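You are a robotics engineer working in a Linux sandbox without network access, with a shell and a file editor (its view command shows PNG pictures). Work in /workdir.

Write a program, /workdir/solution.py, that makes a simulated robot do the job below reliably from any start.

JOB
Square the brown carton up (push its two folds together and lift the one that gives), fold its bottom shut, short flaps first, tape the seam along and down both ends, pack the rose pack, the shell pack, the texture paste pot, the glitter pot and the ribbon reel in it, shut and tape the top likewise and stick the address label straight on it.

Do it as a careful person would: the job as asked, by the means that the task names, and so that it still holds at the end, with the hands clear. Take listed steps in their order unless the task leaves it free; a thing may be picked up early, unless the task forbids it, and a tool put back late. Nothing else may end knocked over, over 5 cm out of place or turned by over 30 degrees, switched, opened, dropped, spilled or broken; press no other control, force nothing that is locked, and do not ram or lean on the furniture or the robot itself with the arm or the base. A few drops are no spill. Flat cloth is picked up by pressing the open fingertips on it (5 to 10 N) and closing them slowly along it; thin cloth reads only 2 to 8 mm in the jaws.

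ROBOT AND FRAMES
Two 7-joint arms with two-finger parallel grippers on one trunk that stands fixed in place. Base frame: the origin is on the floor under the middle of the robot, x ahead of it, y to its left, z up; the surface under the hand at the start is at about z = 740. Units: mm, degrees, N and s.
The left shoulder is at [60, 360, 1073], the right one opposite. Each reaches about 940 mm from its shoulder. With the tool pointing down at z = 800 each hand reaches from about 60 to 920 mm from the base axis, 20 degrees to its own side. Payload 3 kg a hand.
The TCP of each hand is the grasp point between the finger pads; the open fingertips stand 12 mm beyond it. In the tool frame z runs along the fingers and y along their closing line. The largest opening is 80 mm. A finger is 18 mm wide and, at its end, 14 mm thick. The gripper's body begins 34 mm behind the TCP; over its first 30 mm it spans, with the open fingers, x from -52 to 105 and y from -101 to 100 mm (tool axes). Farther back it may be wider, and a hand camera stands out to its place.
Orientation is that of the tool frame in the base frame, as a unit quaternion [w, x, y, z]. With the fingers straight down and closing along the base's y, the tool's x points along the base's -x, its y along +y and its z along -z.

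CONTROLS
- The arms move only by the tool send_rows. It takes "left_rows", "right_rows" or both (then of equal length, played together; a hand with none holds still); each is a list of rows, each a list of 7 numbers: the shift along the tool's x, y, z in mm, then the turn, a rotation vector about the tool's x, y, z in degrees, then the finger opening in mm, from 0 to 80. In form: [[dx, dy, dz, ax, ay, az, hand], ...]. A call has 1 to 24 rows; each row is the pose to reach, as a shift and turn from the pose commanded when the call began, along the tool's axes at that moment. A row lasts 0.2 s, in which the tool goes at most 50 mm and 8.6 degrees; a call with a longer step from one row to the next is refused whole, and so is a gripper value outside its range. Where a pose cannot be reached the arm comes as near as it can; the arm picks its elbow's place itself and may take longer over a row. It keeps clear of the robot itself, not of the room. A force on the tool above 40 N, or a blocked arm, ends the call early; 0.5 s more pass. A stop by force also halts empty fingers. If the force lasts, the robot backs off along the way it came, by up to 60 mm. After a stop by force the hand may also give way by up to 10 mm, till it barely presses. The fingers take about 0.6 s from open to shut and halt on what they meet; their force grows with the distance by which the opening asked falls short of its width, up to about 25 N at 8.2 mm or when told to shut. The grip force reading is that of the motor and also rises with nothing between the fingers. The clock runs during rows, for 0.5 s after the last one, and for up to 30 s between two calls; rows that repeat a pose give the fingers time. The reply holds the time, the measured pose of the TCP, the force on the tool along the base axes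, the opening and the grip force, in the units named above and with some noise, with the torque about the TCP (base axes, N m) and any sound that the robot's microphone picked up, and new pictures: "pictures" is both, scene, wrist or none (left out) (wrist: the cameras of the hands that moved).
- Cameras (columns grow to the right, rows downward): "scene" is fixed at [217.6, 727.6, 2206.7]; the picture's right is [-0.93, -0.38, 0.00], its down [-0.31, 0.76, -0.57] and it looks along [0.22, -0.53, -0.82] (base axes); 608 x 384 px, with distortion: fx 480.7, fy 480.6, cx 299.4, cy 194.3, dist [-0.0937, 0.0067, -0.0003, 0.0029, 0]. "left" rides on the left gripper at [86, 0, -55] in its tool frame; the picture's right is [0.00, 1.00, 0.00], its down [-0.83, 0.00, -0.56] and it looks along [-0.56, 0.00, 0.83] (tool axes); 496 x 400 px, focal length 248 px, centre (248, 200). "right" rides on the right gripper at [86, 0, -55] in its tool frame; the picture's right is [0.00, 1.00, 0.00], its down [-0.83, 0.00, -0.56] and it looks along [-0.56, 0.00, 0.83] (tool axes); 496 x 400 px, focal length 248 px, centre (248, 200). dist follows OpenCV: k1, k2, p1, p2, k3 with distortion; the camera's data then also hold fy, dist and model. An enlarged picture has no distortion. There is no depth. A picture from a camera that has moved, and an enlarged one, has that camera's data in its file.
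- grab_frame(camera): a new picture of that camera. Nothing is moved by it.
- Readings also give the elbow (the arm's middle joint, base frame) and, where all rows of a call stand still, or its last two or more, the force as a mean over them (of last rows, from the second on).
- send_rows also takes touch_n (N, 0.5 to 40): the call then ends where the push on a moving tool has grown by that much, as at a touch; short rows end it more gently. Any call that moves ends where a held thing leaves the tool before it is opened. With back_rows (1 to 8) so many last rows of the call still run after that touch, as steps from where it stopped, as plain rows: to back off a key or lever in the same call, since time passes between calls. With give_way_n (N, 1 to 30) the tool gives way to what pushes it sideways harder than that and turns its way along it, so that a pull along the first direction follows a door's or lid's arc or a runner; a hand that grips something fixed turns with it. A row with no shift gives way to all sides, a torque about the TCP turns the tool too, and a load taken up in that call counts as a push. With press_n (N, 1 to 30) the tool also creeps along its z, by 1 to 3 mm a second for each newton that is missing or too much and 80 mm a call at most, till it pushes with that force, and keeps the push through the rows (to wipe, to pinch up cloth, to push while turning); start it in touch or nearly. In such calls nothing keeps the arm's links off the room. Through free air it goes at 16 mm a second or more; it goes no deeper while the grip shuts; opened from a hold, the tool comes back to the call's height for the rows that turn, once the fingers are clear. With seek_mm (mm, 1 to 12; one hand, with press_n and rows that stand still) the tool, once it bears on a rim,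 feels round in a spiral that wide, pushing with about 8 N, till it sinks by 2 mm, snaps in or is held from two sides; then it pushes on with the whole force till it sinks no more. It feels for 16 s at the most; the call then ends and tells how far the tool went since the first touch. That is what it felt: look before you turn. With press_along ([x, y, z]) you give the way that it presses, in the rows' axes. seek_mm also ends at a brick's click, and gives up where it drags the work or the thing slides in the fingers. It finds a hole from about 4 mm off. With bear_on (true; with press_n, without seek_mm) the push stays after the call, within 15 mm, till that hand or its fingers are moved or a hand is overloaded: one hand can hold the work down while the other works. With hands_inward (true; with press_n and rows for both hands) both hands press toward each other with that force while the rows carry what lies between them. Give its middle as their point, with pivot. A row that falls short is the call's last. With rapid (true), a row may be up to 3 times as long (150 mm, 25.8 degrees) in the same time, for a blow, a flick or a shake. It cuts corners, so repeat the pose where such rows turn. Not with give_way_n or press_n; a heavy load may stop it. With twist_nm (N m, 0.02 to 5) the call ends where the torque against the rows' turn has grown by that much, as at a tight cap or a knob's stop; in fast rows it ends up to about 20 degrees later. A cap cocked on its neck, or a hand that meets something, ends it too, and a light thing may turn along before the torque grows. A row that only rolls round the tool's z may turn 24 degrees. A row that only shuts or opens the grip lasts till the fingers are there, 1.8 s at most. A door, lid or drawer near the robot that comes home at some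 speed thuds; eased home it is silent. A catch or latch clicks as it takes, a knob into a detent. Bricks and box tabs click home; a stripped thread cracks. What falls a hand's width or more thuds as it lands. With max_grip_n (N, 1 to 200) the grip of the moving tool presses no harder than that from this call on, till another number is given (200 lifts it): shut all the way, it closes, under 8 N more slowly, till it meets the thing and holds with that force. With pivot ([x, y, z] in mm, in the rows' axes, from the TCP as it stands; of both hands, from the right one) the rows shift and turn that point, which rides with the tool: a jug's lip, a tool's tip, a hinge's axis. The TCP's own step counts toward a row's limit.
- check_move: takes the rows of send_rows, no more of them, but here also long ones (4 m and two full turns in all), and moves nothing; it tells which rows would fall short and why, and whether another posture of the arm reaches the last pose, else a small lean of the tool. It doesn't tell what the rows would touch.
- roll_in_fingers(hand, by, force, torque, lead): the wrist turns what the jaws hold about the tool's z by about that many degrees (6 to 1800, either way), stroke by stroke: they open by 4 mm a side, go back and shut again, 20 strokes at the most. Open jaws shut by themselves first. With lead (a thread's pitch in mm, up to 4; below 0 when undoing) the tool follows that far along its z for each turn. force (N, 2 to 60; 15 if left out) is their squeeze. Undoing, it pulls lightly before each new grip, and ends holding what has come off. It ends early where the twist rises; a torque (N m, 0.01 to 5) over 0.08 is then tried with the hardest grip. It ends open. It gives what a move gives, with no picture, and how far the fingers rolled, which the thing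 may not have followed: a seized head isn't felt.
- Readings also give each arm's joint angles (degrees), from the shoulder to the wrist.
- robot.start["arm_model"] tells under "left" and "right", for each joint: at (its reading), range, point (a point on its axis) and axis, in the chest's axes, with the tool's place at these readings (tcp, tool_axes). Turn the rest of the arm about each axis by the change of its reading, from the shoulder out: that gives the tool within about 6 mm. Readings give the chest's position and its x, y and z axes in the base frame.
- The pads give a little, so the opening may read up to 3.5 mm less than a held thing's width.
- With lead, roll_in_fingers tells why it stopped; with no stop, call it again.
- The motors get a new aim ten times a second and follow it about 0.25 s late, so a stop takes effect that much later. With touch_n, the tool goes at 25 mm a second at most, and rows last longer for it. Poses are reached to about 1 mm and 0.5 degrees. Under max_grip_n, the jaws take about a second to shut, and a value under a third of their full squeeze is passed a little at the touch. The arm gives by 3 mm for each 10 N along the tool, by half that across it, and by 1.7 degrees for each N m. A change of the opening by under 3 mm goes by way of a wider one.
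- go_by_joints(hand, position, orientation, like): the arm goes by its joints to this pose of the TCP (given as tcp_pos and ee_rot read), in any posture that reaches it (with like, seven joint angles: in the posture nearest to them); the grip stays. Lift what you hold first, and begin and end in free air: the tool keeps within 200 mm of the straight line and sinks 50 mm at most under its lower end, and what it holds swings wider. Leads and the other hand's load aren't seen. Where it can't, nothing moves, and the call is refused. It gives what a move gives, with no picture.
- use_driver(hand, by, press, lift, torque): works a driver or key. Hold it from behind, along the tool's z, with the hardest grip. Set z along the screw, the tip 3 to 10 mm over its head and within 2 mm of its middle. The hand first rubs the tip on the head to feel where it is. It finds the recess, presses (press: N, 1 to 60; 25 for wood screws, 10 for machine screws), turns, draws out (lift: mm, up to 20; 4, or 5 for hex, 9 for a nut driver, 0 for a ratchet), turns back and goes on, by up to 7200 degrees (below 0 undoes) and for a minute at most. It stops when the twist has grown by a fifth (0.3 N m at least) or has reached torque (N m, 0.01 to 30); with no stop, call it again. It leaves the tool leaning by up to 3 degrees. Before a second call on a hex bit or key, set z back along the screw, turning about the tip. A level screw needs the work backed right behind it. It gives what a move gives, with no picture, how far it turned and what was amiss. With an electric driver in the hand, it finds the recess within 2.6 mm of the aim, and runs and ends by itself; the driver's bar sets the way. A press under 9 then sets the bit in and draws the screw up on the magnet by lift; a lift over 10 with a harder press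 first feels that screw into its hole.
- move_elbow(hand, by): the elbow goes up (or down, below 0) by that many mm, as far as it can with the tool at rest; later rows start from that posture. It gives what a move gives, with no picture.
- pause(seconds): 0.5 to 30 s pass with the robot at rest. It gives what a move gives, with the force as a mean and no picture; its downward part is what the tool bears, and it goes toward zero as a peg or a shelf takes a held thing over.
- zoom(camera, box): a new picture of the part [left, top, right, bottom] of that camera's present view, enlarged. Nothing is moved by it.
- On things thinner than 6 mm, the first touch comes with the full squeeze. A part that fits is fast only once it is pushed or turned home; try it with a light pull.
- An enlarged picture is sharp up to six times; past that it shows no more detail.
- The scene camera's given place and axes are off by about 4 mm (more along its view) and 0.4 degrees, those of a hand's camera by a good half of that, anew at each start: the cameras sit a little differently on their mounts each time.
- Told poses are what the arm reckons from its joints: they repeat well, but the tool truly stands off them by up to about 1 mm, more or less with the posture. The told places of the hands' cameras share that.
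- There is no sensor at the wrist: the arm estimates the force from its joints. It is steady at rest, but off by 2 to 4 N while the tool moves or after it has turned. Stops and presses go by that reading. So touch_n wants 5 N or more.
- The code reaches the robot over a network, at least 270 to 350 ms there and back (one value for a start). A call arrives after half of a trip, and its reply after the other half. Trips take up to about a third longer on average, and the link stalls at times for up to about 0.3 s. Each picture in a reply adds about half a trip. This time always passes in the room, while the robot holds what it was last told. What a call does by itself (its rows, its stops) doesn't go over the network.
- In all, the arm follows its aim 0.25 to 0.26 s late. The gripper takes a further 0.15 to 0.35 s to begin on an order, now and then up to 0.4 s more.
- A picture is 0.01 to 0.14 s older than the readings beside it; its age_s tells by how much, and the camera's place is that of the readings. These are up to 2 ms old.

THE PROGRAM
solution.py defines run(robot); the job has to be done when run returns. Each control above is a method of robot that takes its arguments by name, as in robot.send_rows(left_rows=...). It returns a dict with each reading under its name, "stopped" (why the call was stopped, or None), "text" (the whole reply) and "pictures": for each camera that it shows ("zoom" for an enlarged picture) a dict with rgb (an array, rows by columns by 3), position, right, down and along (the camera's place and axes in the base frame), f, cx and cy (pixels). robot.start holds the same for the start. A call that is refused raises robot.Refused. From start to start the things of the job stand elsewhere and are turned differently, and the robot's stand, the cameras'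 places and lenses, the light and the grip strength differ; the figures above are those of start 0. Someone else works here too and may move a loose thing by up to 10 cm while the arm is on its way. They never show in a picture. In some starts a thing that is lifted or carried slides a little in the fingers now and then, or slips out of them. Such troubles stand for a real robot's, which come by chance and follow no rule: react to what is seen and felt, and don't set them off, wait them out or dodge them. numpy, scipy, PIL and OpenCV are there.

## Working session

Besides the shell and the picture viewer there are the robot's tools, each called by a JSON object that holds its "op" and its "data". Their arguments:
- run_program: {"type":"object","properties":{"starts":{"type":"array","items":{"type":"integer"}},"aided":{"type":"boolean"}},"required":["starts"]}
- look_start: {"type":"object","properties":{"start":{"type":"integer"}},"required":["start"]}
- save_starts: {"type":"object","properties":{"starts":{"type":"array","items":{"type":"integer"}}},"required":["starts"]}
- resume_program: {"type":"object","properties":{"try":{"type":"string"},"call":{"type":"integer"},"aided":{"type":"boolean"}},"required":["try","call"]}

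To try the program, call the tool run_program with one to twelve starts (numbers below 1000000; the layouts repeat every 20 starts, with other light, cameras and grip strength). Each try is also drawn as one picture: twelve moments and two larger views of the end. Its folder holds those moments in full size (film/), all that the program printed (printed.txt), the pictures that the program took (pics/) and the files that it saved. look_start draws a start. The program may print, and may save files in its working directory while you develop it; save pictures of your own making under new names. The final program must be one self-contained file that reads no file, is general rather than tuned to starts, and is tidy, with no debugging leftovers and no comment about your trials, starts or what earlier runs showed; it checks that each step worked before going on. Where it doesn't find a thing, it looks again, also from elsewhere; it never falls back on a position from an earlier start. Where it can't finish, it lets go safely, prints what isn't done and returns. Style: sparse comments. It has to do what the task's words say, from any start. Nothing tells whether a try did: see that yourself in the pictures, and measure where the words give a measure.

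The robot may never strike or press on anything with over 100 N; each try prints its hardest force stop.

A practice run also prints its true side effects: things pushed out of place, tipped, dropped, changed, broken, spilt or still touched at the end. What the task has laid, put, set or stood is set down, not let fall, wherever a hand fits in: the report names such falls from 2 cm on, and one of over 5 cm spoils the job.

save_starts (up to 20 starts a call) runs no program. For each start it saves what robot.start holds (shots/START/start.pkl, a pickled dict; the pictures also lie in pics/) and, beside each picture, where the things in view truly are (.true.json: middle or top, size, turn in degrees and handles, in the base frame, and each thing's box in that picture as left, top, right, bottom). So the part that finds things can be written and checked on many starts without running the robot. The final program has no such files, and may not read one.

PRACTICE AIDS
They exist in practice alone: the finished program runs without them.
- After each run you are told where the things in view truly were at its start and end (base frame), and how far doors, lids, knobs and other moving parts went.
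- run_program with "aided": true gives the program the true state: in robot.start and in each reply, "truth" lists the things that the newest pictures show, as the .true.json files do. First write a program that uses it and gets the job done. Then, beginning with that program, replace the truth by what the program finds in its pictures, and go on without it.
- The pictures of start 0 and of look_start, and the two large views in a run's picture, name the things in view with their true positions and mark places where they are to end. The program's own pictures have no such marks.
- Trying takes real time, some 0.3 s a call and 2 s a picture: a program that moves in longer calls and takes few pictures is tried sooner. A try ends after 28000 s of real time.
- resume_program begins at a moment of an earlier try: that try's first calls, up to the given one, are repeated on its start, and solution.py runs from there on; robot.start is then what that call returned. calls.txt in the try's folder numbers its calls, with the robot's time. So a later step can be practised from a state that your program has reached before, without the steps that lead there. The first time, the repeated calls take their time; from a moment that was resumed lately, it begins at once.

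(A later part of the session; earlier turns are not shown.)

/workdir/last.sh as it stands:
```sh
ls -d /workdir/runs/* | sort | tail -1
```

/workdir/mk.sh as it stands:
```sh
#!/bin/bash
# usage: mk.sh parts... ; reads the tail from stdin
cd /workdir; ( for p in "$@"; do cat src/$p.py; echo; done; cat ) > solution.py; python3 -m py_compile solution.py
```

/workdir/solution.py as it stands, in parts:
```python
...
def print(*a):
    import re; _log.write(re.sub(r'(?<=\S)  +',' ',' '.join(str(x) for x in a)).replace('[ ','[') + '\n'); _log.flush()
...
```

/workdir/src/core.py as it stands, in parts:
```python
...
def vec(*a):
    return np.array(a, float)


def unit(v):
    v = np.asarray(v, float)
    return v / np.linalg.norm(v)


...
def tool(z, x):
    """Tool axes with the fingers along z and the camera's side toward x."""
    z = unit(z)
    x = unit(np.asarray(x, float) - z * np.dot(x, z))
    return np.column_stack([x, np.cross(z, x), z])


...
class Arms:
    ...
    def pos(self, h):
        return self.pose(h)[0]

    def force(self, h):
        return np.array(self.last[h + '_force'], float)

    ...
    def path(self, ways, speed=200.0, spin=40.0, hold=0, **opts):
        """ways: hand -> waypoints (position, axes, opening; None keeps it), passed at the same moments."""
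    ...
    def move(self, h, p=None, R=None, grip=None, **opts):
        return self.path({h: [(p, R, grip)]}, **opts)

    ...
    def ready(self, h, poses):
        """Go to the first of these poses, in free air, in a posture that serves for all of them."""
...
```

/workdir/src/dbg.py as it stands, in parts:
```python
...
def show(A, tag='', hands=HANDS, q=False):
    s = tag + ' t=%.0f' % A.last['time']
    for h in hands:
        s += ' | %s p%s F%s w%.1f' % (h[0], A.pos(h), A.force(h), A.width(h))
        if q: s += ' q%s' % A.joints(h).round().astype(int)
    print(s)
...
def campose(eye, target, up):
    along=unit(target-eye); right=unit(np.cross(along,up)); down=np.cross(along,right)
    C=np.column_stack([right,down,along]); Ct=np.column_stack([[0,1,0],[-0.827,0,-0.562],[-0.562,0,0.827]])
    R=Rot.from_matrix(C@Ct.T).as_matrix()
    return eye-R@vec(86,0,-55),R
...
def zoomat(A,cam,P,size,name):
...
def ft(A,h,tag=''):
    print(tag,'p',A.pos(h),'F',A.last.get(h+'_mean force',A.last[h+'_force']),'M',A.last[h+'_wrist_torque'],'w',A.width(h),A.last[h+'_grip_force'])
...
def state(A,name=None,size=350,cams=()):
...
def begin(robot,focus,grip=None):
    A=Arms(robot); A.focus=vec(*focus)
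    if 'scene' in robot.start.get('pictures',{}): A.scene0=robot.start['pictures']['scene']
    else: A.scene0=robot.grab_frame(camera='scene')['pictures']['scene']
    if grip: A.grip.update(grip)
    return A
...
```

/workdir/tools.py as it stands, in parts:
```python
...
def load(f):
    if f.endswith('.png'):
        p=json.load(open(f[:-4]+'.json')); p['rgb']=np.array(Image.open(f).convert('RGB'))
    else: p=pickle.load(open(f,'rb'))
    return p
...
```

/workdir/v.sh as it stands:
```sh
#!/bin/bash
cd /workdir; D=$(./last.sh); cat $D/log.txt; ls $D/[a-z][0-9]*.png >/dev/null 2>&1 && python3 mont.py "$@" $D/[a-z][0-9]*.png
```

```bash
cd /workdir && ls src w runs/015_start5 && sed -n '/^def tip/,/^def run/p' runs/015_start5/solution.py; cat tools.py mont.py off.py; python3 -c "
import json
t=json.load(open([__import__('glob').glob('shots/5/pics/*scene*.true.json')][0][0]))
for x in (t if isinstance(t,list) else t.get('things',t)): print(x)
"
```

```text
runs/015_start5:
a0.pkl
a0.png
a1.pkl
a1.png
a2.pkl
a2.png
a3.pkl
a3.png
calls.txt
film
film.png
log.txt
pics
printed.txt
solution.py

src:
core.py
dbg.py
kin.py

w:
a.png
m_left0.png
m_left1.png
m_right0.png
m_right1.png
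m_scene0.png
m_scene1.png
def tip(A,c,e,half,z0,dz,deg,shift):
    """e: from the left hand to the right one."""
    def P(h,a,gap,z,t=0):
        n=e*(1 if h=='left' else -1); ps=np.radians(30); Q=turn(-e,a)
        R=Q@tool(n*np.cos(ps)-Z*np.sin(ps),Z)
        corner=c+shift*t-n*(half+gap)+Z*(z0+z)
        return corner-R@vec(9,0,12),R,50
    a=deg/2
    for h in HANDS: A.ready(h,[P(h,0,30,120),P(h,-a,20,0),P(h,a,0,dz,1)])
    A.path({h:[P(h,-a,25,30),P(h,-a,15,0)] for h in HANDS},speed=150); show(A,q=1)
    A.path({h:[P(h,-a,-3.5,0)] for h in HANDS},speed=25,hold=2); show(A); state(A,'a0')
    A.path({h:[P(h,-a,-3.5,15)]+[P(h,-a+deg*t,-3.5,15+dz*t+50*np.sin(np.pi*t),t) for t in np.linspace(0,1,7)[1:]] for h in HANDS},speed=100,spin=25,hold=1); show(A); state(A,'a1')
    A.path({h:[P(h,a,-3.5,dz,1)] for h in HANDS},speed=25,hold=1); show(A)
    A.path({h:[P(h,a,20,dz,1),P(h,0,60,dz+60,1),P(h,0,60,dz+160,1)] for h in HANDS},speed=150)
def run(robot):
import pickle,numpy as np,cv2,json
from PIL import Image
np.set_printoptions(precision=1,suppress=True,linewidth=200)
def load(f):
    if f.endswith('.png'):
        p=json.load(open(f[:-4]+'.json')); p['rgb']=np.array(Image.open(f).convert('RGB'))
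    else: p=pickle.load(open(f,'rb'))
    return p
def ray(pic,u,v):
    return np.array(pic['along'])+np.array(pic['right'])*(u-pic['cx'])/pic['f']+np.array(pic['down'])*(v-pic['cy'])/pic['f']
def atz(pic,u,v,z):
    d=ray(pic,u,v); o=np.array(pic['position']); return o+d*(z-o[2])/d[2]
def ortho(pic,o,a,b,ra,rb,s):
    A,B=np.meshgrid(np.arange(*ra,1/s),np.arange(*rb,1/s))
    P=np.array(o)+A[...,None]*np.array(a)+B[...,None]*np.array(b)-np.array(pic['position'])
    z=P@np.array(pic['along'])
    u=pic['cx']+pic['f']*(P@np.array(pic['right']))/z; v=pic['cy']+pic['f']*(P@np.array(pic['down']))/z
    return cv2.remap(np.asarray(pic['rgb']),(u-.5).astype('f'),(v-.5).astype('f'),cv2.INTER_CUBIC)
def grid(im,ra,rb,s,step=10):
    im=im.copy()
    for a in range(int(np.ceil(ra[0]/step))*step,int(ra[1]),step):
        for b in range(int(np.ceil(rb[0]/step))*step,int(rb[1]),step):
            cv2.circle(im,(int((a-ra[0])*s),int((b-rb[0])*s)),1,(255,0,255),-1)
        cv2.putText(im,str(a),(int((a-ra[0])*s)-8,10),0,0.33,(0,0,255))
    for b in range(int(np.ceil(rb[0]/step))*step,int(rb[1]),step): cv2.putText(im,str(b),(0,int((b-rb[0])*s)+3),0,0.33,(0,0,255))
    return im
import sys,glob
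from PIL import Image, ImageDraw
out='w/a.png'; cols=3; sc=1.0
fs=[]
for a in sys.argv[1:]:
    if a.startswith('-c'): cols=int(a[2:])
    elif a.startswith('-s'): sc=float(a[2:])
    elif a.startswith('-o'): out=a[2:]
    else: fs.append(a)
ims=[Image.open(f).convert('RGB') for f in fs]
ims=[i.resize((int(i.width*sc),int(i.height*sc)),Image.LANCZOS) for i in ims]
w=max(i.width for i in ims);h=max(i.height for i in ims)
cols=min(cols,len(ims))
M=Image.new('RGB',(w*cols,h*((len(ims)+cols-1)//cols)))
d=ImageDraw.Draw(M)
for i,im in enumerate(ims):
    M.paste(im,((i%cols)*w,(i//cols)*h)); d.text(((i%cols)*w+3,(i//cols)*h+3),fs[i].split('/')[-1][:-4],fill=(255,0,0))
M.save(out); print(M.size)
import pickle,time
exec(open('src/core.py').read()); exec(open('src/kin.py').read())
np.set_printoptions(precision=0,suppress=True,linewidth=200)
S=pickle.load(open('shots/5/start.pkl','rb'))
K={h:Chain(S,h) for h in HANDS}
{'name': 'rose pack', 'centre': [539.0, 110.0, 761.0], 'size': [80.0, 50.0, 30.0], 'yaw': 93.0, 'tilt': 0, 'foot_top_z': [746.0, 776.0], 'box': [219, 155, 253, 180]}
{'name': 'brown carton inside', 'top': [452.0, -285.0, 813.0], 'size': [188.0, 128.0], 'yaw': -84.0}
{'name': 'shell pack', 'centre': [532.0, 230.0, 759.0], 'size': [70.0, 45.0, 26.0], 'yaw': 93.0, 'tilt': 0, 'foot_top_z': [746.0, 772.0], 'box': [178, 150, 209, 172]}
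{'name': 'texture paste pot', 'centre': [450.0, 86.0, 766.0], 'size': [52.0, 52.0, 40.0], 'yaw': 93.0, 'tilt': 0, 'foot_top_z': [746.0, 786.0], 'box': [226, 189, 247, 210]}
{'name': 'glitter pot', 'centre': [446.0, 166.0, 765.0], 'size': [38.0, 38.0, 38.0], 'yaw': 93.0, 'tilt': 0, 'foot_top_z': [746.0, 784.0], 'box': [198, 186, 215, 203]}
{'name': 'ribbon reel', 'centre': [441.0, 246.0, 759.0], 'size': [52.0, 52.0, 26.0], 'yaw': 93.0, 'tilt': 0, 'foot_top_z': [746.0, 772.0], 'box': [168, 181, 190, 201]}
{'name': 'address label', 'centre': [682.0, 38.0, 815.0], 'size': [60.0, 90.0, 0.0], 'yaw': -81.0, 'tilt': 0, 'foot_top_z': [814.0, 816.0], 'box': [260, 100, 285, 132]}
{'name': 'brown carton back top flap', 'centre': [596.0, -412.0, 751.0], 'handles': [[623.0, -409.0, 751.0]], 'moves': 'turns', 'axis': [-0.1, 1.0, 0.0], 'pivot': [561.0, -415.0, 751.0], 'now': 0.0, 'shut_open': [90.0, 0.0], 'box': [393, 171, 431, 201]}
{'name': 'brown carton back wall', 'centre': [510.0, -420.0, 751.0], 'moves': 'turns', 'axis': [-1.0, -0.1, 0.0], 'pivot': [520.0, -520.0, 749.0], 'now': 178.0, 'shut_open': [90.0, 0.0], 'box': [389, 195, 443, 240]}
{'name': 'label feeder', 'centre': [720.0, 44.0, 777.0], 'size': [120.0, 118.0, 75.0], 'yaw': -81.0, 'tilt': 0, 'foot_top_z': [740.0, 815.0], 'box': [250, 83, 298, 132]}
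{'name': 'brown carton back bottom flap', 'centre': [424.0, -428.0, 751.0], 'handles': [[400.0, -463.0, 751.0]], 'moves': 'turns', 'axis': [0.1, -1.0, 0.0], 'pivot': [460.0, -425.0, 751.0], 'now': 0.0, 'shut_open': [90.0, 0.0], 'box': [389, 233, 462, 269]}
{'name': 'brown carton front top flap', 'centre': [583.0, -272.0, 742.0], 'handles': [[610.0, -270.0, 742.0]], 'moves': 'turns', 'axis': [0.1, -1.0, 0.0], 'pivot': [547.0, -276.0, 742.0], 'now': 0.0, 'shut_open': [90.0, 0.0], 'box': [341, 166, 395, 196]}
{'name': 'brown carton left top flap', 'centre': [576.0, -243.0, 748.0], 'handles': [[603.0, -240.0, 748.0]], 'moves': 'turns', 'axis': [-0.1, 0.99, -0.03], 'pivot': [540.0, -246.0, 748.0], 'now': 0.0, 'shut_open': [90.0, 0.0], 'box': [341, 167, 392, 197]}
{'name': 'brown carton left wall', 'centre': [494.0, -251.0, 748.0], 'moves': 'turns', 'axis': [-1.0, -0.1, 0.0], 'pivot': [501.0, -320.0, 749.0], 'now': 2.0, 'shut_open': [90.0, 0.0], 'box': [336, 192, 392, 233]}
{'name': 'teal tape gun', 'centre': [597.0, -630.0, 769.0], 'size': [307.0, 125.0, 58.0], 'yaw': -9.0, 'tilt': 0, 'foot_top_z': [740.0, 798.0], 'handles': [[502.0, -633.0, 769.0]], 'box': [507, 154, 549, 225]}
{'name': 'brown carton front bottom flap', 'centre': [411.0, -289.0, 742.0], 'handles': [[381.0, -259.0, 742.0]], 'moves': 'turns', 'axis': [-0.1, 1.0, 0.0], 'pivot': [446.0, -286.0, 742.0], 'now': 0.0, 'shut_open': [90.0, 0.0], 'box': [335, 233, 404, 263]}
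```

View /workdir/start0/pics/000_scene.png

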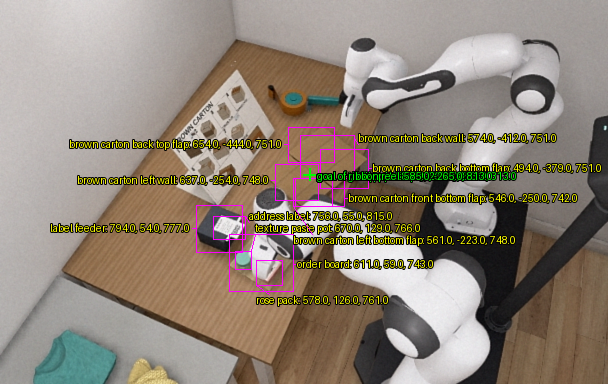

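```bash
cd /workdir && ./mk.sh core kin dbg <<'E'
def run(robot):
    A=begin(robot,(507,-298,880),{'left':50,'right':40})
    c,R,th=state(A)
    a=unit(R[:,0]*vec(1,1,0)); b=np.cross(Z,a); t=np.radians(th); d=a*np.cos(t)+b*np.sin(t); n=np.cross(d,Z)
    print(a,b,d,n)
    h='right'; RT=tool(-Z,-d)
    def arc(s,phi,r,lead=0,dz=0):
        f=np.radians(phi)
        hinge=c+s*a*101.75+Z*46.7-d*35
        return hinge-s*n*(r*np.sin(f)+lead)+Z*(r*np.cos(f)+1.75*np.sin(f)+12+dz),RT,0
    A.move(h,A.pos(h)+Z*30)
    A.ready(h,[arc(1,0,71,0,40),arc(-1,0,71,0,40),arc(1,90,71)]); show(A,q=1)
    for s in (1,-1):
        A.path({h:[arc(s,0,71,0,40),arc(s,0,71,-5,6)]},hold=2)
        A.path({h:[arc(s,0,71,-5,-3.5)]},speed=25,hold=2); ft(A,h,'pre')
        A.path({h:[arc(s,8,71,-5,-3.5),arc(s,16,71,-5,-3.5)]},speed=50,hold=2); ft(A,h,'16'); state(A)
        A.path({h:[arc(s,30,71,-5,-2),arc(s,45,71,-5,-1.5)]},speed=50,hold=2); ft(A,h,'45'); state(A,'a%d'%(1-s))
        A.path({h:[arc(s,p,71,-5,-1) for p in (60,75,90,100)]},speed=80,hold=2); ft(A,h,'100'); state(A)
        A.path({h:[arc(s,p,71,-5,3) for p in (80,60,45)]+[arc(s,45,71,-5,40)]},speed=150); c,R,th=state(A,'a%d'%(2-s))
E
```

```text
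(no output)
```

{"op": "resume_program", "data": {"try": "015_start5", "call": 68, "aided": true}}

```text
start 5: the program ran to its end; ended at 172 s after 24 calls; force stops 0; side effects: none; picture: runs/016_start5/film.png
truly, at the start (base frame, mm): rose pack middle [539.0, 110.0, 761.0], turned 93.0 degrees; brown carton inside top [452.0, -285.0, 813.0], turned -84.0 degrees; shell pack middle [532.0, 230.0, 759.0], turned 93.0 degrees; texture paste pot middle [450.0, 86.0, 766.0], turned 93.0 degrees; glitter pot middle [446.0, 166.0, 765.0], turned 93.0 degrees; ribbon reel middle [441.0, 246.0, 759.0], turned 93.0 degrees; address label middle [682.0, 38.0, 815.0], turned -81.0 degrees; brown carton back top flap middle [596.0, -412.0, 751.0], turned to 0.0 degrees (shut 90.0, open 0.0); brown carton back wall middle [510.0, -420.0, 751.0], turned to 178.0 degrees (shut 90.0, open 0.0); label feeder middle [720.0, 44.0, 777.0], turned -81.0 degrees; brown carton back bottom flap middle [424.0, -428.0, 751.0], turned to 0.0 degrees (shut 90.0, open 0.0); brown carton front top flap middle [583.0, -272.0, 742.0], turned to 0.0 degrees (shut 90.0, open 0.0); brown carton left top flap middle [576.0, -243.0, 748.0], turned to 0.0 degrees (shut 90.0, open 0.0); brown carton left wall middle [494.0, -251.0, 748.0], turned to 2.0 degrees (shut 90.0, open 0.0); teal tape gun middle [597.0, -630.0, 769.0], turned -9.0 degrees; brown carton front bottom flap middle [411.0, -289.0, 742.0], turned to 0.0 degrees (shut 90.0, open 0.0)
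truly, at the end (base frame, mm): brown carton middle [515.0, -363.0, 861.0], turned 10.0 degrees; rose pack middle [539.0, 110.0, 761.0], turned 93.0 degrees; brown carton inside top [503.0, -292.0, 906.0], turned 10.0 degrees; texture paste pot middle [450.0, 86.0, 766.0], turned 93.0 degrees; glitter pot middle [446.0, 166.0, 765.0], turned 93.0 degrees; address label middle [682.0, 38.0, 815.0], turned -81.0 degrees; brown carton front bottom flap middle [515.0, -364.0, 948.0], turned to -1.5 degrees (shut 90.0, open 0.0); brown carton left bottom flap middle [435.0, -305.0, 929.0], turned to 54.9 degrees (shut 90.0, open 0.0); brown carton back bottom flap middle [497.0, -219.0, 948.0], turned to -1.4 degrees (shut 90.0, open 0.0); brown carton right bottom flap middle [578.0, -278.0, 929.0], turned to 54.9 degrees (shut 90.0, open 0.0); brown carton left wall middle [406.0, -309.0, 861.0], turned to 87.3 degrees (shut 90.0, open 0.0); brown carton back wall middle [497.0, -220.0, 861.0], turned to 92.7 degrees (shut 90.0, open 0.0); brown carton right wall middle [607.0, -274.0, 861.0], turned to 87.3 degrees (shut 90.0, open 0.0); brown carton left top flap middle [406.0, -309.0, 779.0], turned to 0.0 degrees (shut 90.0, open 0.0); brown carton front top flap middle [515.0, -363.0, 775.0], turned to 0.4 degrees (shut 90.0, open 0.0); brown carton back top flap middle [497.0, -221.0, 775.0], turned to 1.1 degrees (shut 90.0, open 0.0)
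truly, parts that move: brown carton back top flap turns from 90 (shut) to 0 (open) degrees: 0 at the start, 0 to 1.1 on the way, 1.1 at the end; brown carton back wall turns from 90 (shut) to 0 (open) degrees: 178 at the start, 88.9 to 178 on the way, 92.7 at the end; brown carton back bottom flap turns from 90 (shut) to 0 (open) degrees: 0 at the start, -3.6 to 0 on the way, -1.4 at the end; brown carton front top flap turns from 90 (shut) to 0 (open) degrees: 0 at the start, 0 to 0.4 on the way, 0.4 at the end; brown carton left top flap turns from 90 (shut) to 0 (open) degrees: 0 at the start, 0 to 0 on the way, 0 at the end; brown carton left wall turns from 90 (shut) to 0 (open) degrees: 2 at the start, 2 to 91.1 on the way, 87.3 at the end; brown carton front bottom flap turns from 90 (shut) to 0 (open) degrees: 0 at the start, -1.9 to 0.2 on the way, -1.5 at the end; brown carton left bottom flap turns from 90 (shut) to 0 (open) degrees: 0 at the start, 0 to 103.9 on the way, 54.9 at the end
```

```bash
cd /workdir && ./v.sh -c2 -s0.8
```

```text
    carton [507.5 -298. 861.2] az 14.9 bottom dir [0. 0. 100.] th 82 
[1. 0.3 -0. ] [-0.3 1. 0. ] [-0.1 1. 0. ] [1. 0.1 -0. ]
 t=143 | l p[480.6 100.3 1099.3] F[0. -0.8 0. ] w50.1 q[0 -12 29 126 6 65 26] | r p[610.8 -306.8 1030.3] F[-1.9 -0.1 0.2] w40.2 q[-5 4 11 120 -1 56 -91]
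pre p [616.6 -305.8 991. ] F [0.93, -2.53, 10.01] M [0.24, 0.16, 0.12] w 0.0 21.9
16 p [598.1 -308.4 988.1] F [4.57, 0.33, 6.68] M [0.25, 0.42, 0.09] w 0.0 21.5
    carton [507.5 -298. 861.2] az 14.9 bottom dir [-0. 0. 100.] th 82 rb=15
45 p [567.1 -312.7 972.1] F [1.37, -0.57, 4.53] M [0.34, 0.13, 0.2] w 0.0 21.7
    carton [507.2 -298. 861.3] az 15.0 bottom dir [-0. 0. 100.] th 83 kb=-4 rb=44
100 p [547.3 -314.8 908.8] F [1.33, 1.17, 3.68] M [0.04, -0.09, 0.33] w 0.0 22.1
    carton [507. -290. 861.3] az 10.8 bottom dir [-0. 0. 100.] th 87 rb=104
    carton [507.3 -290. 861.3] az 10.8 bottom dir [-0. 0. 100.] th 87 rb=55
pre p [410.3 -352. 991.2] F [-1.64, 0.37, 9.81] M [0.05, -0.25, 0.12] w 0.0 21.2
16 p [428.9 -349.6 988.1] F [-1.67, -1.11, 9.37] M [0.03, -0.1, 0.09] w 0.0 22.0
    carton [507.2 -290. 861.2] az 10.7 bottom dir [0. 0. 100.] th 87 lb=17 rb=55
45 p [459.7 -345.2 971.2] F [-2.42, -0.81, 5.24] M [0.07, -0.25, 0.12] w 0.0 21.8
    carton [507.7 -290. 861.2] az 10.7 bottom dir [0. 0. 100.] th 87 lb=46 rb=55
100 p [479. -343.2 909.1] F [-2.21, 0.44, 5.2] M [0.01, -0.11, 0.3] w 0.0 21.7
    carton [507.4 -291.1 861.2] az 10.1 bottom dir [-0. 0. 100.] th 87 lb=104 rb=62 fb=-2
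    carton [506.2 -291.5 861.2] az 9.8 bottom dir [0. 0. 100.] th 87 lb=55 rb=55
(972, 614)
```

View /workdir/w/a.png

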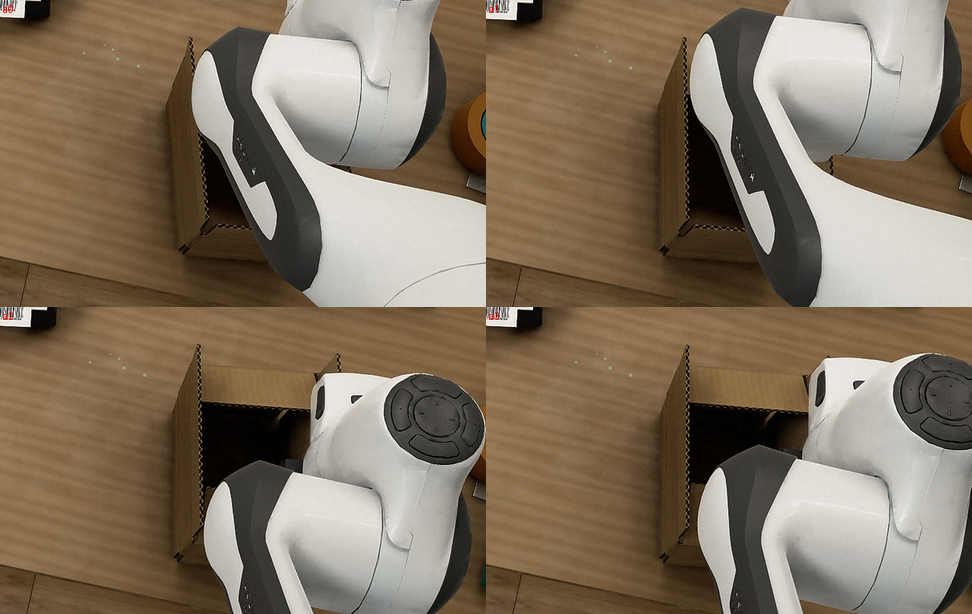

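```bash
cd /workdir && tail -3 runs/016_start5/calls.txt && ./mk.sh core kin dbg <<'E'
def frame(A):
    c,R,th=state(A)
    a=unit(R[:,0]*vec(1,1,0)); return c,a,np.cross(Z,a)
def run(robot):
    A=begin(robot,(507,-298,880),{'left':50,'right':0})
    c,a,b=frame(A)
    h='right'; RT=tool(-Z,-b)
    p,R=campose(c+b*260+Z*260-a*200,c+Z*50,Z); A.ready('left',[(p,R)])
    P=lambda z:(c-b*36+Z*(46.7+1.75+12+z),RT,80)
    A.path({h:[P(70),P(50)]},hold=2)
    for z in (20,0,-15,-25,-32,-38,-43):
        A.path({h:[P(z)]},speed=50,hold=2); ft(A,h,z); state(A)
        if z in(0,-32): zoomat(A,'left',c+Z*70,300,'a%d'%abs(z))
        if A.force(h)[2]>25: break
    A.path({h:[P(100)]}); c,a,b=frame(A); zoomat(A,'left',c+Z*70,300,'b0')
E
```

```text
90 168.9 s grab_frame
91 170.9 s send_rows
92 171.2 s zoom
```

{"op": "resume_program", "data": {"try": "016_start5", "call": 92, "aided": true}}

```text
start 5: the program ran to its end; ended at 196 s after 21 calls; force stops 0; side effects: none; picture: runs/017_start5/film.png
truly, at the start (base frame, mm): rose pack middle [539.0, 110.0, 761.0], turned 93.0 degrees; brown carton inside top [452.0, -285.0, 813.0], turned -84.0 degrees; shell pack middle [532.0, 230.0, 759.0], turned 93.0 degrees; texture paste pot middle [450.0, 86.0, 766.0], turned 93.0 degrees; glitter pot middle [446.0, 166.0, 765.0], turned 93.0 degrees; ribbon reel middle [441.0, 246.0, 759.0], turned 93.0 degrees; address label middle [682.0, 38.0, 815.0], turned -81.0 degrees; brown carton back top flap middle [596.0, -412.0, 751.0], turned to 0.0 degrees (shut 90.0, open 0.0); brown carton back wall middle [510.0, -420.0, 751.0], turned to 178.0 degrees (shut 90.0, open 0.0); label feeder middle [720.0, 44.0, 777.0], turned -81.0 degrees;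 brown carton back bottom flap middle [424.0, -428.0, 751.0], turned to 0.0 degrees (shut 90.0, open 0.0); brown carton front top flap middle [583.0, -272.0, 742.0], turned to 0.0 degrees (shut 90.0, open 0.0); brown carton left top flap middle [576.0, -243.0, 748.0], turned to 0.0 degrees (shut 90.0, open 0.0); brown carton left wall middle [494.0, -251.0, 748.0], turned to 2.0 degrees (shut 90.0, open 0.0); teal tape gun middle [597.0, -630.0, 769.0], turned -9.0 degrees; brown carton front bottom flap middle [411.0, -289.0, 742.0], turned to 0.0 degrees (shut 90.0, open 0.0)
truly, at the end (base frame, mm): brown carton middle [512.0, -364.0, 861.0], turned 10.0 degrees; rose pack middle [539.0, 110.0, 761.0], turned 93.0 degrees; brown carton inside top [500.0, -293.0, 906.0], turned 10.0 degrees; shell pack middle [532.0, 230.0, 759.0], turned 93.0 degrees; texture paste pot middle [450.0, 86.0, 766.0], turned 93.0 degrees; glitter pot middle [446.0, 166.0, 765.0], turned 93.0 degrees; ribbon reel middle [441.0, 246.0, 759.0], turned 93.0 degrees; address label middle [682.0, 38.0, 815.0], turned -81.0 degrees; brown carton front bottom flap middle [512.0, -364.0, 948.0], turned to -0.6 degrees (shut 90.0, open 0.0); brown carton right bottom flap middle [570.0, -280.0, 919.0], turned to 72.0 degrees (shut 90.0, open 0.0); brown carton left bottom flap middle [435.0, -305.0, 921.0], turned to 68.7 degrees (shut 90.0, open 0.0); brown carton back bottom flap middle [494.0, -220.0, 948.0], turned to -1.4 degrees (shut 90.0, open 0.0); brown carton right wall middle [603.0, -276.0, 861.0], turned to 87.3 degrees (shut 90.0, open 0.0); brown carton back wall middle [494.0, -221.0, 861.0], turned to 92.7 degrees (shut 90.0, open 0.0); brown carton left wall middle [402.0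, -309.0, 861.0], turned to 87.3 degrees (shut 90.0, open 0.0); brown carton front top flap middle [512.0, -363.0, 775.0], turned to 0.9 degrees (shut 90.0, open 0.0)
truly, parts that move: brown carton back top flap turns from 90 (shut) to 0 (open) degrees: 0 at the start, 0 to 1.1 on the way, 1.1 at the end; brown carton back wall turns from 90 (shut) to 0 (open) degrees: 178 at the start, 92.7 to 178 on the way, 92.7 at the end; brown carton back bottom flap turns from 90 (shut) to 0 (open) degrees: 0 at the start, -3.6 to 0 on the way, -1.4 at the end; brown carton front top flap turns from 90 (shut) to 0 (open) degrees: 0 at the start, 0 to 0.9 on the way, 0.9 at the end; brown carton left top flap turns from 90 (shut) to 0 (open) degrees: 0 at the start, 0 to 0 on the way, 0 at the end; brown carton left wall turns from 90 (shut) to 0 (open) degrees: 2 at the start, 2 to 87.3 on the way, 87.3 at the end; brown carton front bottom flap turns from 90 (shut) to 0 (open) degrees: 0 at the start, -1.9 to 0 on the way, -0.6 at the end; brown carton left bottom flap turns from 90 (shut) to 0 (open) degrees: 0 at the start, 0 to 117.9 on the way, 68.7 at the end
```

```bash
cd /workdir && ./v.sh -c3 -s0.8; tail -1 $(./last.sh)/calls.txt
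```

```text
    carton [506.2 -291.5 861.2] az 9.8 bottom dir [0. 0. 100.] th 87 lb=55 rb=55
   jump left [67. -5. 4. 153. -148. 63. -16.] 16 -94
20 p [512.5 -327.3 942.2] F [0.36, -1.66, 4.97] M [0.23, -0.11, 0.15] w 79.8 0.1
    carton [503.7 -292. 861.2] az 9.6 bottom dir [0. 0. 100.] th 87 lb=73 rb=71
0 p [512.7 -326.9 923.3] F [-1.33, 0.04, 6.56] M [0.04, -0.17, 0.1] w 79.5 0.0
    carton [503.5 -292.1 861.2] az 9.5 bottom dir [0. 0. 100.] th 87 lb=89 rb=89
-15 p [513.6 -326.8 909.4] F [-0.59, -0.24, 9.2] M [0.01, -0.11, 0.09] w 80.1 0.3
    carton [503.5 -292.2 861.1] az 9.5 bottom dir [-0. -0. 100.] th 87 lb=104 rb=106
-25 p [513.7 -326.6 899.9] F [-0.45, 0.32, 9.04] M [-0.04, -0.22, 0.14] w 80.1 0.1
    carton [503.5 -292.2 861.1] az 9.5 bottom dir [-0. -0. 100.] th 87 lb=113 rb=118
-32 p [514.4 -326.7 896.7] F [-1.41, 0.65, 18.12] M [-0.26, -0.31, 0.1] w 80.1 0.1
    carton [503.6 -292.3 861.1] az 9.5 bottom dir [-0. -0. 100.] th 87 lb=116 rb=122
-38 p [514.9 -327.2 894.5] F [-3.24, 0.24, 25.88] M [-0.49, -0.44, 0.11] w 80.1 0.6
    carton [503.6 -292.8 861.2] az 9.5 bottom dir [0. -0. 100.] th 87 lb=118 rb=124
    carton [502.8 -292.6 861.2] az 9.5 bottom dir [-0. 0. 100.] th 87 lb=69 rb=72
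(1188, 320)
113 195.3 s zoom
```

View /workdir/w/a.png

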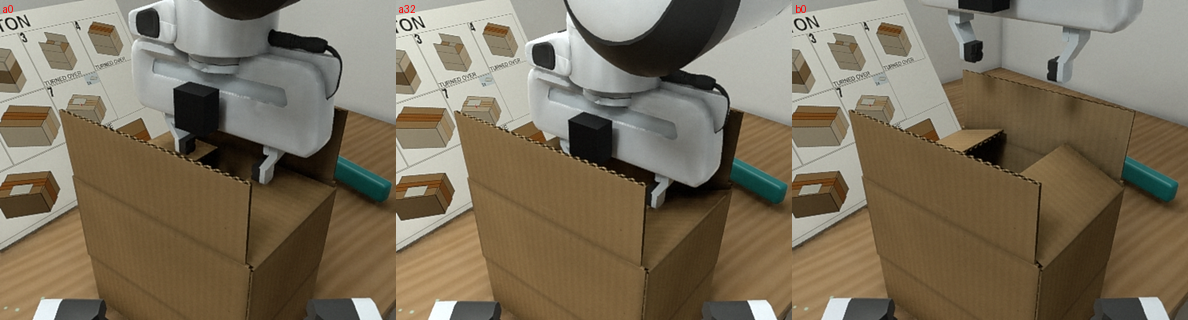

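```bash
cd /workdir && cat >> src/dbg.py <<'E'
def frame(A,**k):
    c,R,th=state(A,**k)
    a=unit(R[:,0]*vec(1,1,0)); return c,a,np.cross(Z,a)
E
./mk.sh core kin dbg <<'E'
def run(robot):
    A=begin(robot,(507,-298,880),{'left':50,'right':80})
    c,a,b=frame(A)
    h='right'; RT=tool(-Z,-b)
    def arc(s,phi,r=71,lead=-5,dz=0):
        f=np.radians(phi)
        hinge=c+s*b*71.75+Z*50.7
        return hinge-s*b*(r*np.sin(f)+lead)+Z*(r*np.cos(f)+1.75*np.sin(f)+12+dz),RT,0
    for s in (-1,):
        A.path({h:[arc(s,0,dz=40),arc(s,0,lead=-2,dz=6)]},hold=2)
        A.path({h:[arc(s,0,lead=-2,dz=-4)]},speed=25,hold=2); ft(A,h,'pre')
        for ph,dz in ((8,-4),(16,-4),(26,-3),(36,-3),(50,-2),(70,-2),(90,-2)):
            A.path({h:[arc(s,ph,lead=-2-ph/20,dz=dz)]},speed=50,hold=2); ft(A,h,ph); state(A)
            if ph in(16,36): zoomat(A,'left',c+Z*70,300,'a%d'%ph)
        A.path({h:[arc(s,p,71,-5,3) for p in (80,60,45)]+[arc(s,45,71,-5,40)]},speed=150); state(A);zoomat(A,'left',c+Z*70,300,'b0')
E
```

```text
(no output)
```

{"op": "resume_program", "data": {"try": "017_start5", "call": 113, "aided": true}}

```text
start 5: the program ran to its end; ended at 218 s after 23 calls; force stops 4, the hardest at 57 N; side effects: ck carton front bottom is still touched; picture: runs/018_start5/film.png
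truly, at the start (base frame, mm): rose pack middle [539.0, 110.0, 761.0], turned 93.0 degrees; brown carton inside top [452.0, -285.0, 813.0], turned -84.0 degrees; shell pack middle [532.0, 230.0, 759.0], turned 93.0 degrees; texture paste pot middle [450.0, 86.0, 766.0], turned 93.0 degrees; glitter pot middle [446.0, 166.0, 765.0], turned 93.0 degrees; ribbon reel middle [441.0, 246.0, 759.0], turned 93.0 degrees; address label middle [682.0, 38.0, 815.0], turned -81.0 degrees; brown carton back top flap middle [596.0, -412.0, 751.0], turned to 0.0 degrees (shut 90.0, open 0.0); brown carton back wall middle [510.0, -420.0, 751.0], turned to 178.0 degrees (shut 90.0, open 0.0); label feeder middle [720.0, 44.0, 777.0], turned -81.0 degrees; brown carton back bottom flap middle [424.0, -428.0, 751.0], turned to 0.0 degrees (shut 90.0, open 0.0); brown carton front top flap middle [583.0, -272.0, 742.0], turned to 0.0 degrees (shut 90.0, open 0.0); brown carton left top flap middle [576.0, -243.0, 748.0], turned to 0.0 degrees (shut 90.0, open 0.0); brown carton left wall middle [494.0, -251.0, 748.0], turned to 2.0 degrees (shut 90.0, open 0.0); teal tape gun middle [597.0, -630.0, 769.0], turned -9.0 degrees; brown carton front bottom flap middle [411.0, -289.0, 742.0], turned to 0.0 degrees (shut 90.0, open 0.0)
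truly, at the end (base frame, mm): brown carton middle [512.0, -306.0, 860.0], turned 9.0 degrees; rose pack middle [539.0, 110.0, 761.0], turned 93.0 degrees; shell pack middle [532.0, 230.0, 759.0], turned 93.0 degrees; texture paste pot middle [450.0, 86.0, 766.0], turned 93.0 degrees; glitter pot middle [446.0, 166.0, 765.0], turned 93.0 degrees; ribbon reel middle [441.0, 246.0, 759.0], turned 93.0 degrees; address label middle [682.0, 38.0, 815.0], turned -81.0 degrees; brown carton front bottom flap middle [513.0, -309.0, 946.0], turned to -4.1 degrees (shut 90.0, open 0.0); brown carton left bottom flap middle [438.0, -247.0, 920.0], turned to 68.6 degrees (shut 90.0, open 0.0); brown carton right bottom flap middle [572.0, -223.0, 918.0], turned to 71.9 degrees (shut 90.0, open 0.0); brown carton back bottom flap middle [498.0, -163.0, 948.0], turned to -1.4 degrees (shut 90.0, open 0.0); brown carton left wall middle [404.0, -250.0, 860.0], turned to 86.8 degrees (shut 90.0, open 0.0); brown carton right wall middle [606.0, -218.0, 860.0], turned to 86.8 degrees (shut 90.0, open 0.0); brown carton back wall middle [498.0, -163.0, 861.0], turned to 93.2 degrees (shut 90.0, open 0.0); brown carton front top flap middle [514.0, -314.0, 774.0], turned to -15.1 degrees (shut 90.0, open 0.0); brown carton left top flap middle [405.0, -249.0, 778.0], turned to 0.6 degrees (shut 90.0, open 0.0)
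truly, parts that move: brown carton back top flap turns from 90 (shut) to 0 (open) degrees: 0 at the start, 0 to 0 on the way, 0 at the end; brown carton back wall turns from 90 (shut) to 0 (open) degrees: 178 at the start, 89.9 to 178 on the way, 93.2 at the end; brown carton back bottom flap turns from 90 (shut) to 0 (open) degrees: 0 at the start, -1.4 to 0 on the way, -1.4 at the end; brown carton front top flap turns from 90 (shut) to 0 (open) degrees: 0 at the start, -20.4 to 1 on the way, -15.1 at the end; brown carton left top flap turns from 90 (shut) to 0 (open) degrees: 0 at the start, 0 to 0.6 on the way, 0.6 at the end; brown carton left wall turns from 90 (shut) to 0 (open) degrees: 2 at the start, 2 to 90.1 on the way, 86.8 at the end; brown carton front bottom flap turns from 90 (shut) to 0 (open) degrees: 0 at the start, -4.1 to 8.7 on the way, -4.1 at the end; brown carton left bottom flap turns from 90 (shut) to 0 (open) degrees: 54.9 at the start, 54.9 to 117.9 on the way, 68.6 at the end
```

```bash
cd /workdir && ./v.sh -c3 -s0.8; tail -1 $(./last.sh)/calls.txt
```

```text
    carton [502.8 -292.6 861.2] az 9.6 bottom dir [-0. 0. 100.] th 87 lb=69 rb=72
pre p [515.3 -365.3 995.5] F [-4.54, -1.14, 11.5] M [0.19, -0.1, 0.14] w 0.0 22.8
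8 p [514.7 -356.5 995.1] F [-0.97, -4.16, 10.13] M [0.34, -0.24, -0.02] w 0.0 23.1
    carton [502.5 -288.6 861.2] az 9.2 bottom dir [0. 0. 100.] th 88 lb=69 rb=72 fb=3 ft=-2
16 p [513.3 -347.6 994.7] F [-0.3, -3.18, 11.93] M [0.09, -0.22, 0.02] w 0.0 23.2
    carton [500.5 -284.6 861.2] az 8.9 bottom dir [0. 0. 100.] th 90 lb=69 rb=72 fb=7 ft=-5
26 p [511.8 -336.9 993.5] F [1.35, -4.81, 17.3] M [0.04, -0.3, 0.02] w 0.0 22.9
    carton [499.2 -275.8 860.3] az 8.6 bottom dir [-0. -0. 100.] th 90 lb=69 rb=72 fb=9 ft=-11
36 p [510.5 -326.4 990.6] F [-1.84, -4.58, 24.74] M [0.21, -0.4, 0.04] w 0.0 23.2
    carton [497.7 -265.1 857.8] az 8.6 bottom dir [-0. -0. 100.] th 90 lb=69 rb=72 fb=9 ft=-20
   note: stopped in row 3 (right hand): the force on the tool passed its limit at 46 N (the readings are from after the stop); the commanded pose is now the measured one
50 p [513.4 -322.6 994.9] F [0.7, -0.9, 10.7] M [0.1, -0.17, -0.03] w 13.8 0.0
    carton [501.5 -253.1 861. ] az 8.5 bottom dir [0. -0. 100.] th 87 lb=69 rb=72 ft=-10
   note: stopped in row 4 (right hand): the force on the tool passed its limit at 50 N (the readings are from after the stop); the commanded pose is now the measured one
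70 p [512.8 -315.8 994.6] F [-1.0, 0.2, 7.1] M [0.12, -0.26, -0.08] w 0.0 0.1
    carton [502.6 -245.8 860.9] az 8.8 bottom dir [0. -1. 100.] th 87 lb=69 rb=72 ft=-11
   note: stopped in row 4 (right hand): the force on the tool passed its limit at 57 N (the readings are from after the stop); the commanded pose is now the measured one
90 p [514.5 -312.3 994.4] F [-2.8, 0.8, 11.0] M [-0.04, -0.14, -0.04] w 0.0 0.0
    carton [504.5 -238.8 860.8] az 8.9 bottom dir [0. -1. 100.] th 87 lb=69 rb=72 fb=-2 ft=-11
   note: stopped in row 2 (right hand): the force on the tool passed its limit at 40 N (the readings are from after the stop); the commanded pose is now the measured one
    carton [505.1 -234.1 860.3] az 8.9 bottom dir [0. -1. 100.] th 87 lb=69 rb=72 fb=-4 ft=-15
(1188, 320)
136 217.3 s zoom
```

View /workdir/w/a.png

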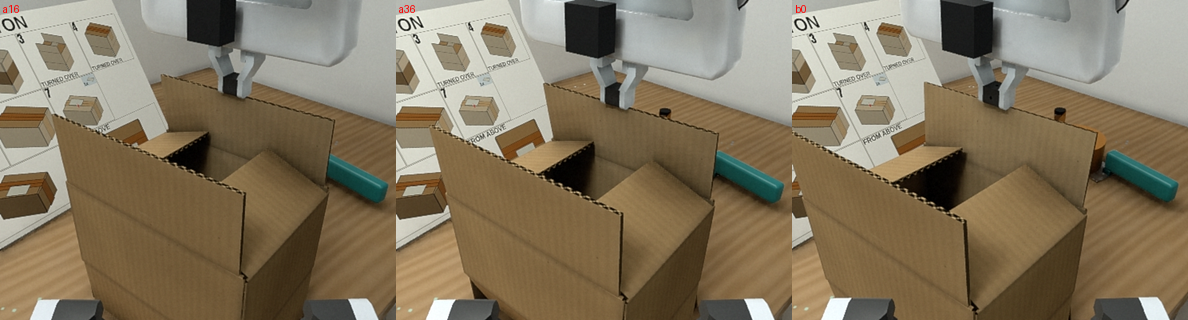

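```bash
cd /workdir && ./mk.sh core kin dbg <<'E'
def run(robot):
    A=begin(robot,(507,-298,880),{'left':50,'right':0})
    c,a,b=frame(A)
    def push(phi,gap=0,r=55,tilt=45):
        f=np.radians(phi); t=np.radians(tilt); R=tool(-Z*np.cos(t)+b*np.sin(t),-b)
        along=b*np.sin(f)+Z*np.cos(f); out=-b*np.cos(f)+Z*np.sin(f)
        p=c-b*71.75+Z*50.7+along*r+out*(1.75+gap+9*abs(R[:,0]@out))
        return p-R[:,2]*12,R,0
    A.move('right',A.pos('right')+Z*60)
    A.move('right',c-b*180+Z*200)
    A.ready('right',[push(0,60),push(0),push(90)]); show(A,q=1)
    P=lambda z:(c+b*36+Z*(46.7+1.75+12+z),tool(-Z,b),80)
    A.ready('left',[P(110),P(0)]); show(A,q=1)
    A.path({'left':[P(50)]}); A.path({'left':[P(-10)]},speed=60,hold=1); ft(A,'left'); c,a,b=frame(A)
    A.path({'right':[push(0,8)]})
    for ph in (10,30,50,70,85):
        A.path({'right':[push(ph-10),push(ph)]},speed=50,hold=2); ft(A,'right',ph); state(A)
    state(A,'a0',500)
    A.path({'right':[push(60),push(40),push(40,100)]}); state(A)
    A.path({'left':[P(110)]}); c,a,b=frame(A,name='a1')
    h='left'
    def arc(s,phi,r=71,lead=-5,dz=0):
        f=np.radians(phi)
        hinge=c+s*b*71.75+Z*50.7
        return hinge-s*b*(r*np.sin(f)+lead)+Z*(r*np.cos(f)+1.75*np.sin(f)+12+dz),tool(-Z,b),0
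    s=1
    A.path({h:[arc(s,0,dz=40),arc(s,0,lead=-2,dz=6)]},hold=3)
    A.path({h:[arc(s,0,lead=-2,dz=-5)]},speed=25,hold=2); ft(A,h,'pre')
    for ph,dz in ((8,-5),(16,-5),(26,-4),(36,-3),(50,-2),(70,-2),(90,-2)):
        if A.path({h:[arc(s,ph,lead=-2-ph/20,dz=dz)]},speed=50,hold=2): return
        ft(A,h,ph); state(A)
    A.path({h:[arc(s,p,71,-5,3) for p in (80,60,45)]+[arc(s,45,71,-5,80)]},speed=150); state(A,'a2')
E
```

```text
(no output)
```

{"op": "resume_program", "data": {"try": "016_start5", "call": 92, "aided": true}}

```text
start 5: the program ran to its end; ended at 224 s after 43 calls; force stops 0; side effects: none; picture: runs/019_start5/film.png
truly, at the start (base frame, mm): rose pack middle [539.0, 110.0, 761.0], turned 93.0 degrees; brown carton inside top [452.0, -285.0, 813.0], turned -84.0 degrees; shell pack middle [532.0, 230.0, 759.0], turned 93.0 degrees; texture paste pot middle [450.0, 86.0, 766.0], turned 93.0 degrees; glitter pot middle [446.0, 166.0, 765.0], turned 93.0 degrees; ribbon reel middle [441.0, 246.0, 759.0], turned 93.0 degrees; address label middle [682.0, 38.0, 815.0], turned -81.0 degrees; brown carton back top flap middle [596.0, -412.0, 751.0], turned to 0.0 degrees (shut 90.0, open 0.0); brown carton back wall middle [510.0, -420.0, 751.0], turned to 178.0 degrees (shut 90.0, open 0.0); label feeder middle [720.0, 44.0, 777.0], turned -81.0 degrees; brown carton back bottom flap middle [424.0, -428.0, 751.0], turned to 0.0 degrees (shut 90.0, open 0.0); brown carton front top flap middle [583.0, -272.0, 742.0], turned to 0.0 degrees (shut 90.0, open 0.0); brown carton left top flap middle [576.0, -243.0, 748.0], turned to 0.0 degrees (shut 90.0, open 0.0); brown carton left wall middle [494.0, -251.0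, 748.0], turned to 2.0 degrees (shut 90.0, open 0.0); teal tape gun middle [597.0, -630.0, 769.0], turned -9.0 degrees; brown carton front bottom flap middle [411.0, -289.0, 742.0], turned to 0.0 degrees (shut 90.0, open 0.0)
truly, at the end (base frame, mm): brown carton middle [525.0, -355.0, 861.0], turned 8.0 degrees; rose pack middle [539.0, 110.0, 761.0], turned 93.0 degrees; shell pack middle [532.0, 230.0, 759.0], turned 93.0 degrees; texture paste pot middle [450.0, 86.0, 766.0], turned 93.0 degrees; glitter pot middle [446.0, 166.0, 765.0], turned 93.0 degrees; ribbon reel middle [441.0, 246.0, 759.0], turned 93.0 degrees; address label middle [682.0, 38.0, 815.0], turned -81.0 degrees; brown carton front bottom flap middle [522.0, -336.0, 942.0], turned to 33.2 degrees (shut 90.0, open 0.0); brown carton back bottom flap middle [508.0, -237.0, 938.0], turned to 43.4 degrees (shut 90.0, open 0.0); brown carton left bottom flap middle [449.0, -294.0, 911.0], turned to 85.9 degrees (shut 90.0, open 0.0); brown carton back wall middle [504.0, -213.0, 861.0], turned to 90.3 degrees (shut 90.0, open 0.0); brown carton left wall middle [414.0, -299.0, 861.0], turned to 89.7 degrees (shut 90.0, open 0.0); brown carton right wall middle [615.0, -269.0, 861.0], turned to 89.7 degrees (shut 90.0, open 0.0); brown carton back top flap middle [504.0, -214.0, 775.0], turned to 1.4 degrees (shut 90.0, open 0.0); brown carton left top flap middle [414.0, -299.0, 779.0], turned to 0.0 degrees (shut 90.0, open 0.0); brown carton right top flap middle [615.0, -269.0, 779.0], turned to -0.0 degrees (shut 90.0, open 0.0)
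truly, parts that move: brown carton back top flap turns from 90 (shut) to 0 (open) degrees: 0 at the start, -5 to 5.8 on the way, 1.4 at the end; brown carton back wall turns from 90 (shut) to 0 (open) degrees: 178 at the start, 90.1 to 178 on the way, 90.3 at the end; brown carton back bottom flap turns from 90 (shut) to 0 (open) degrees: 0 at the start, -1.5 to 89.1 on the way, 43.4 at the end; brown carton front top flap turns from 90 (shut) to 0 (open) degrees: 0 at the start, 0 to 1.5 on the way, 0.6 at the end; brown carton left top flap turns from 90 (shut) to 0 (open) degrees: 0 at the start, 0 to 0 on the way, 0 at the end; brown carton left wall turns from 90 (shut) to 0 (open) degrees: 2 at the start, 2 to 89.9 on the way, 89.7 at the end; brown carton front bottom flap turns from 90 (shut) to 0 (open) degrees: 0 at the start, -1.5 to 81.5 on the way, 33.2 at the end; brown carton left bottom flap turns from 90 (shut) to 0 (open) degrees: 54.9 at the start, 54.9 to 101.1 on the way, 85.9 at the end
```

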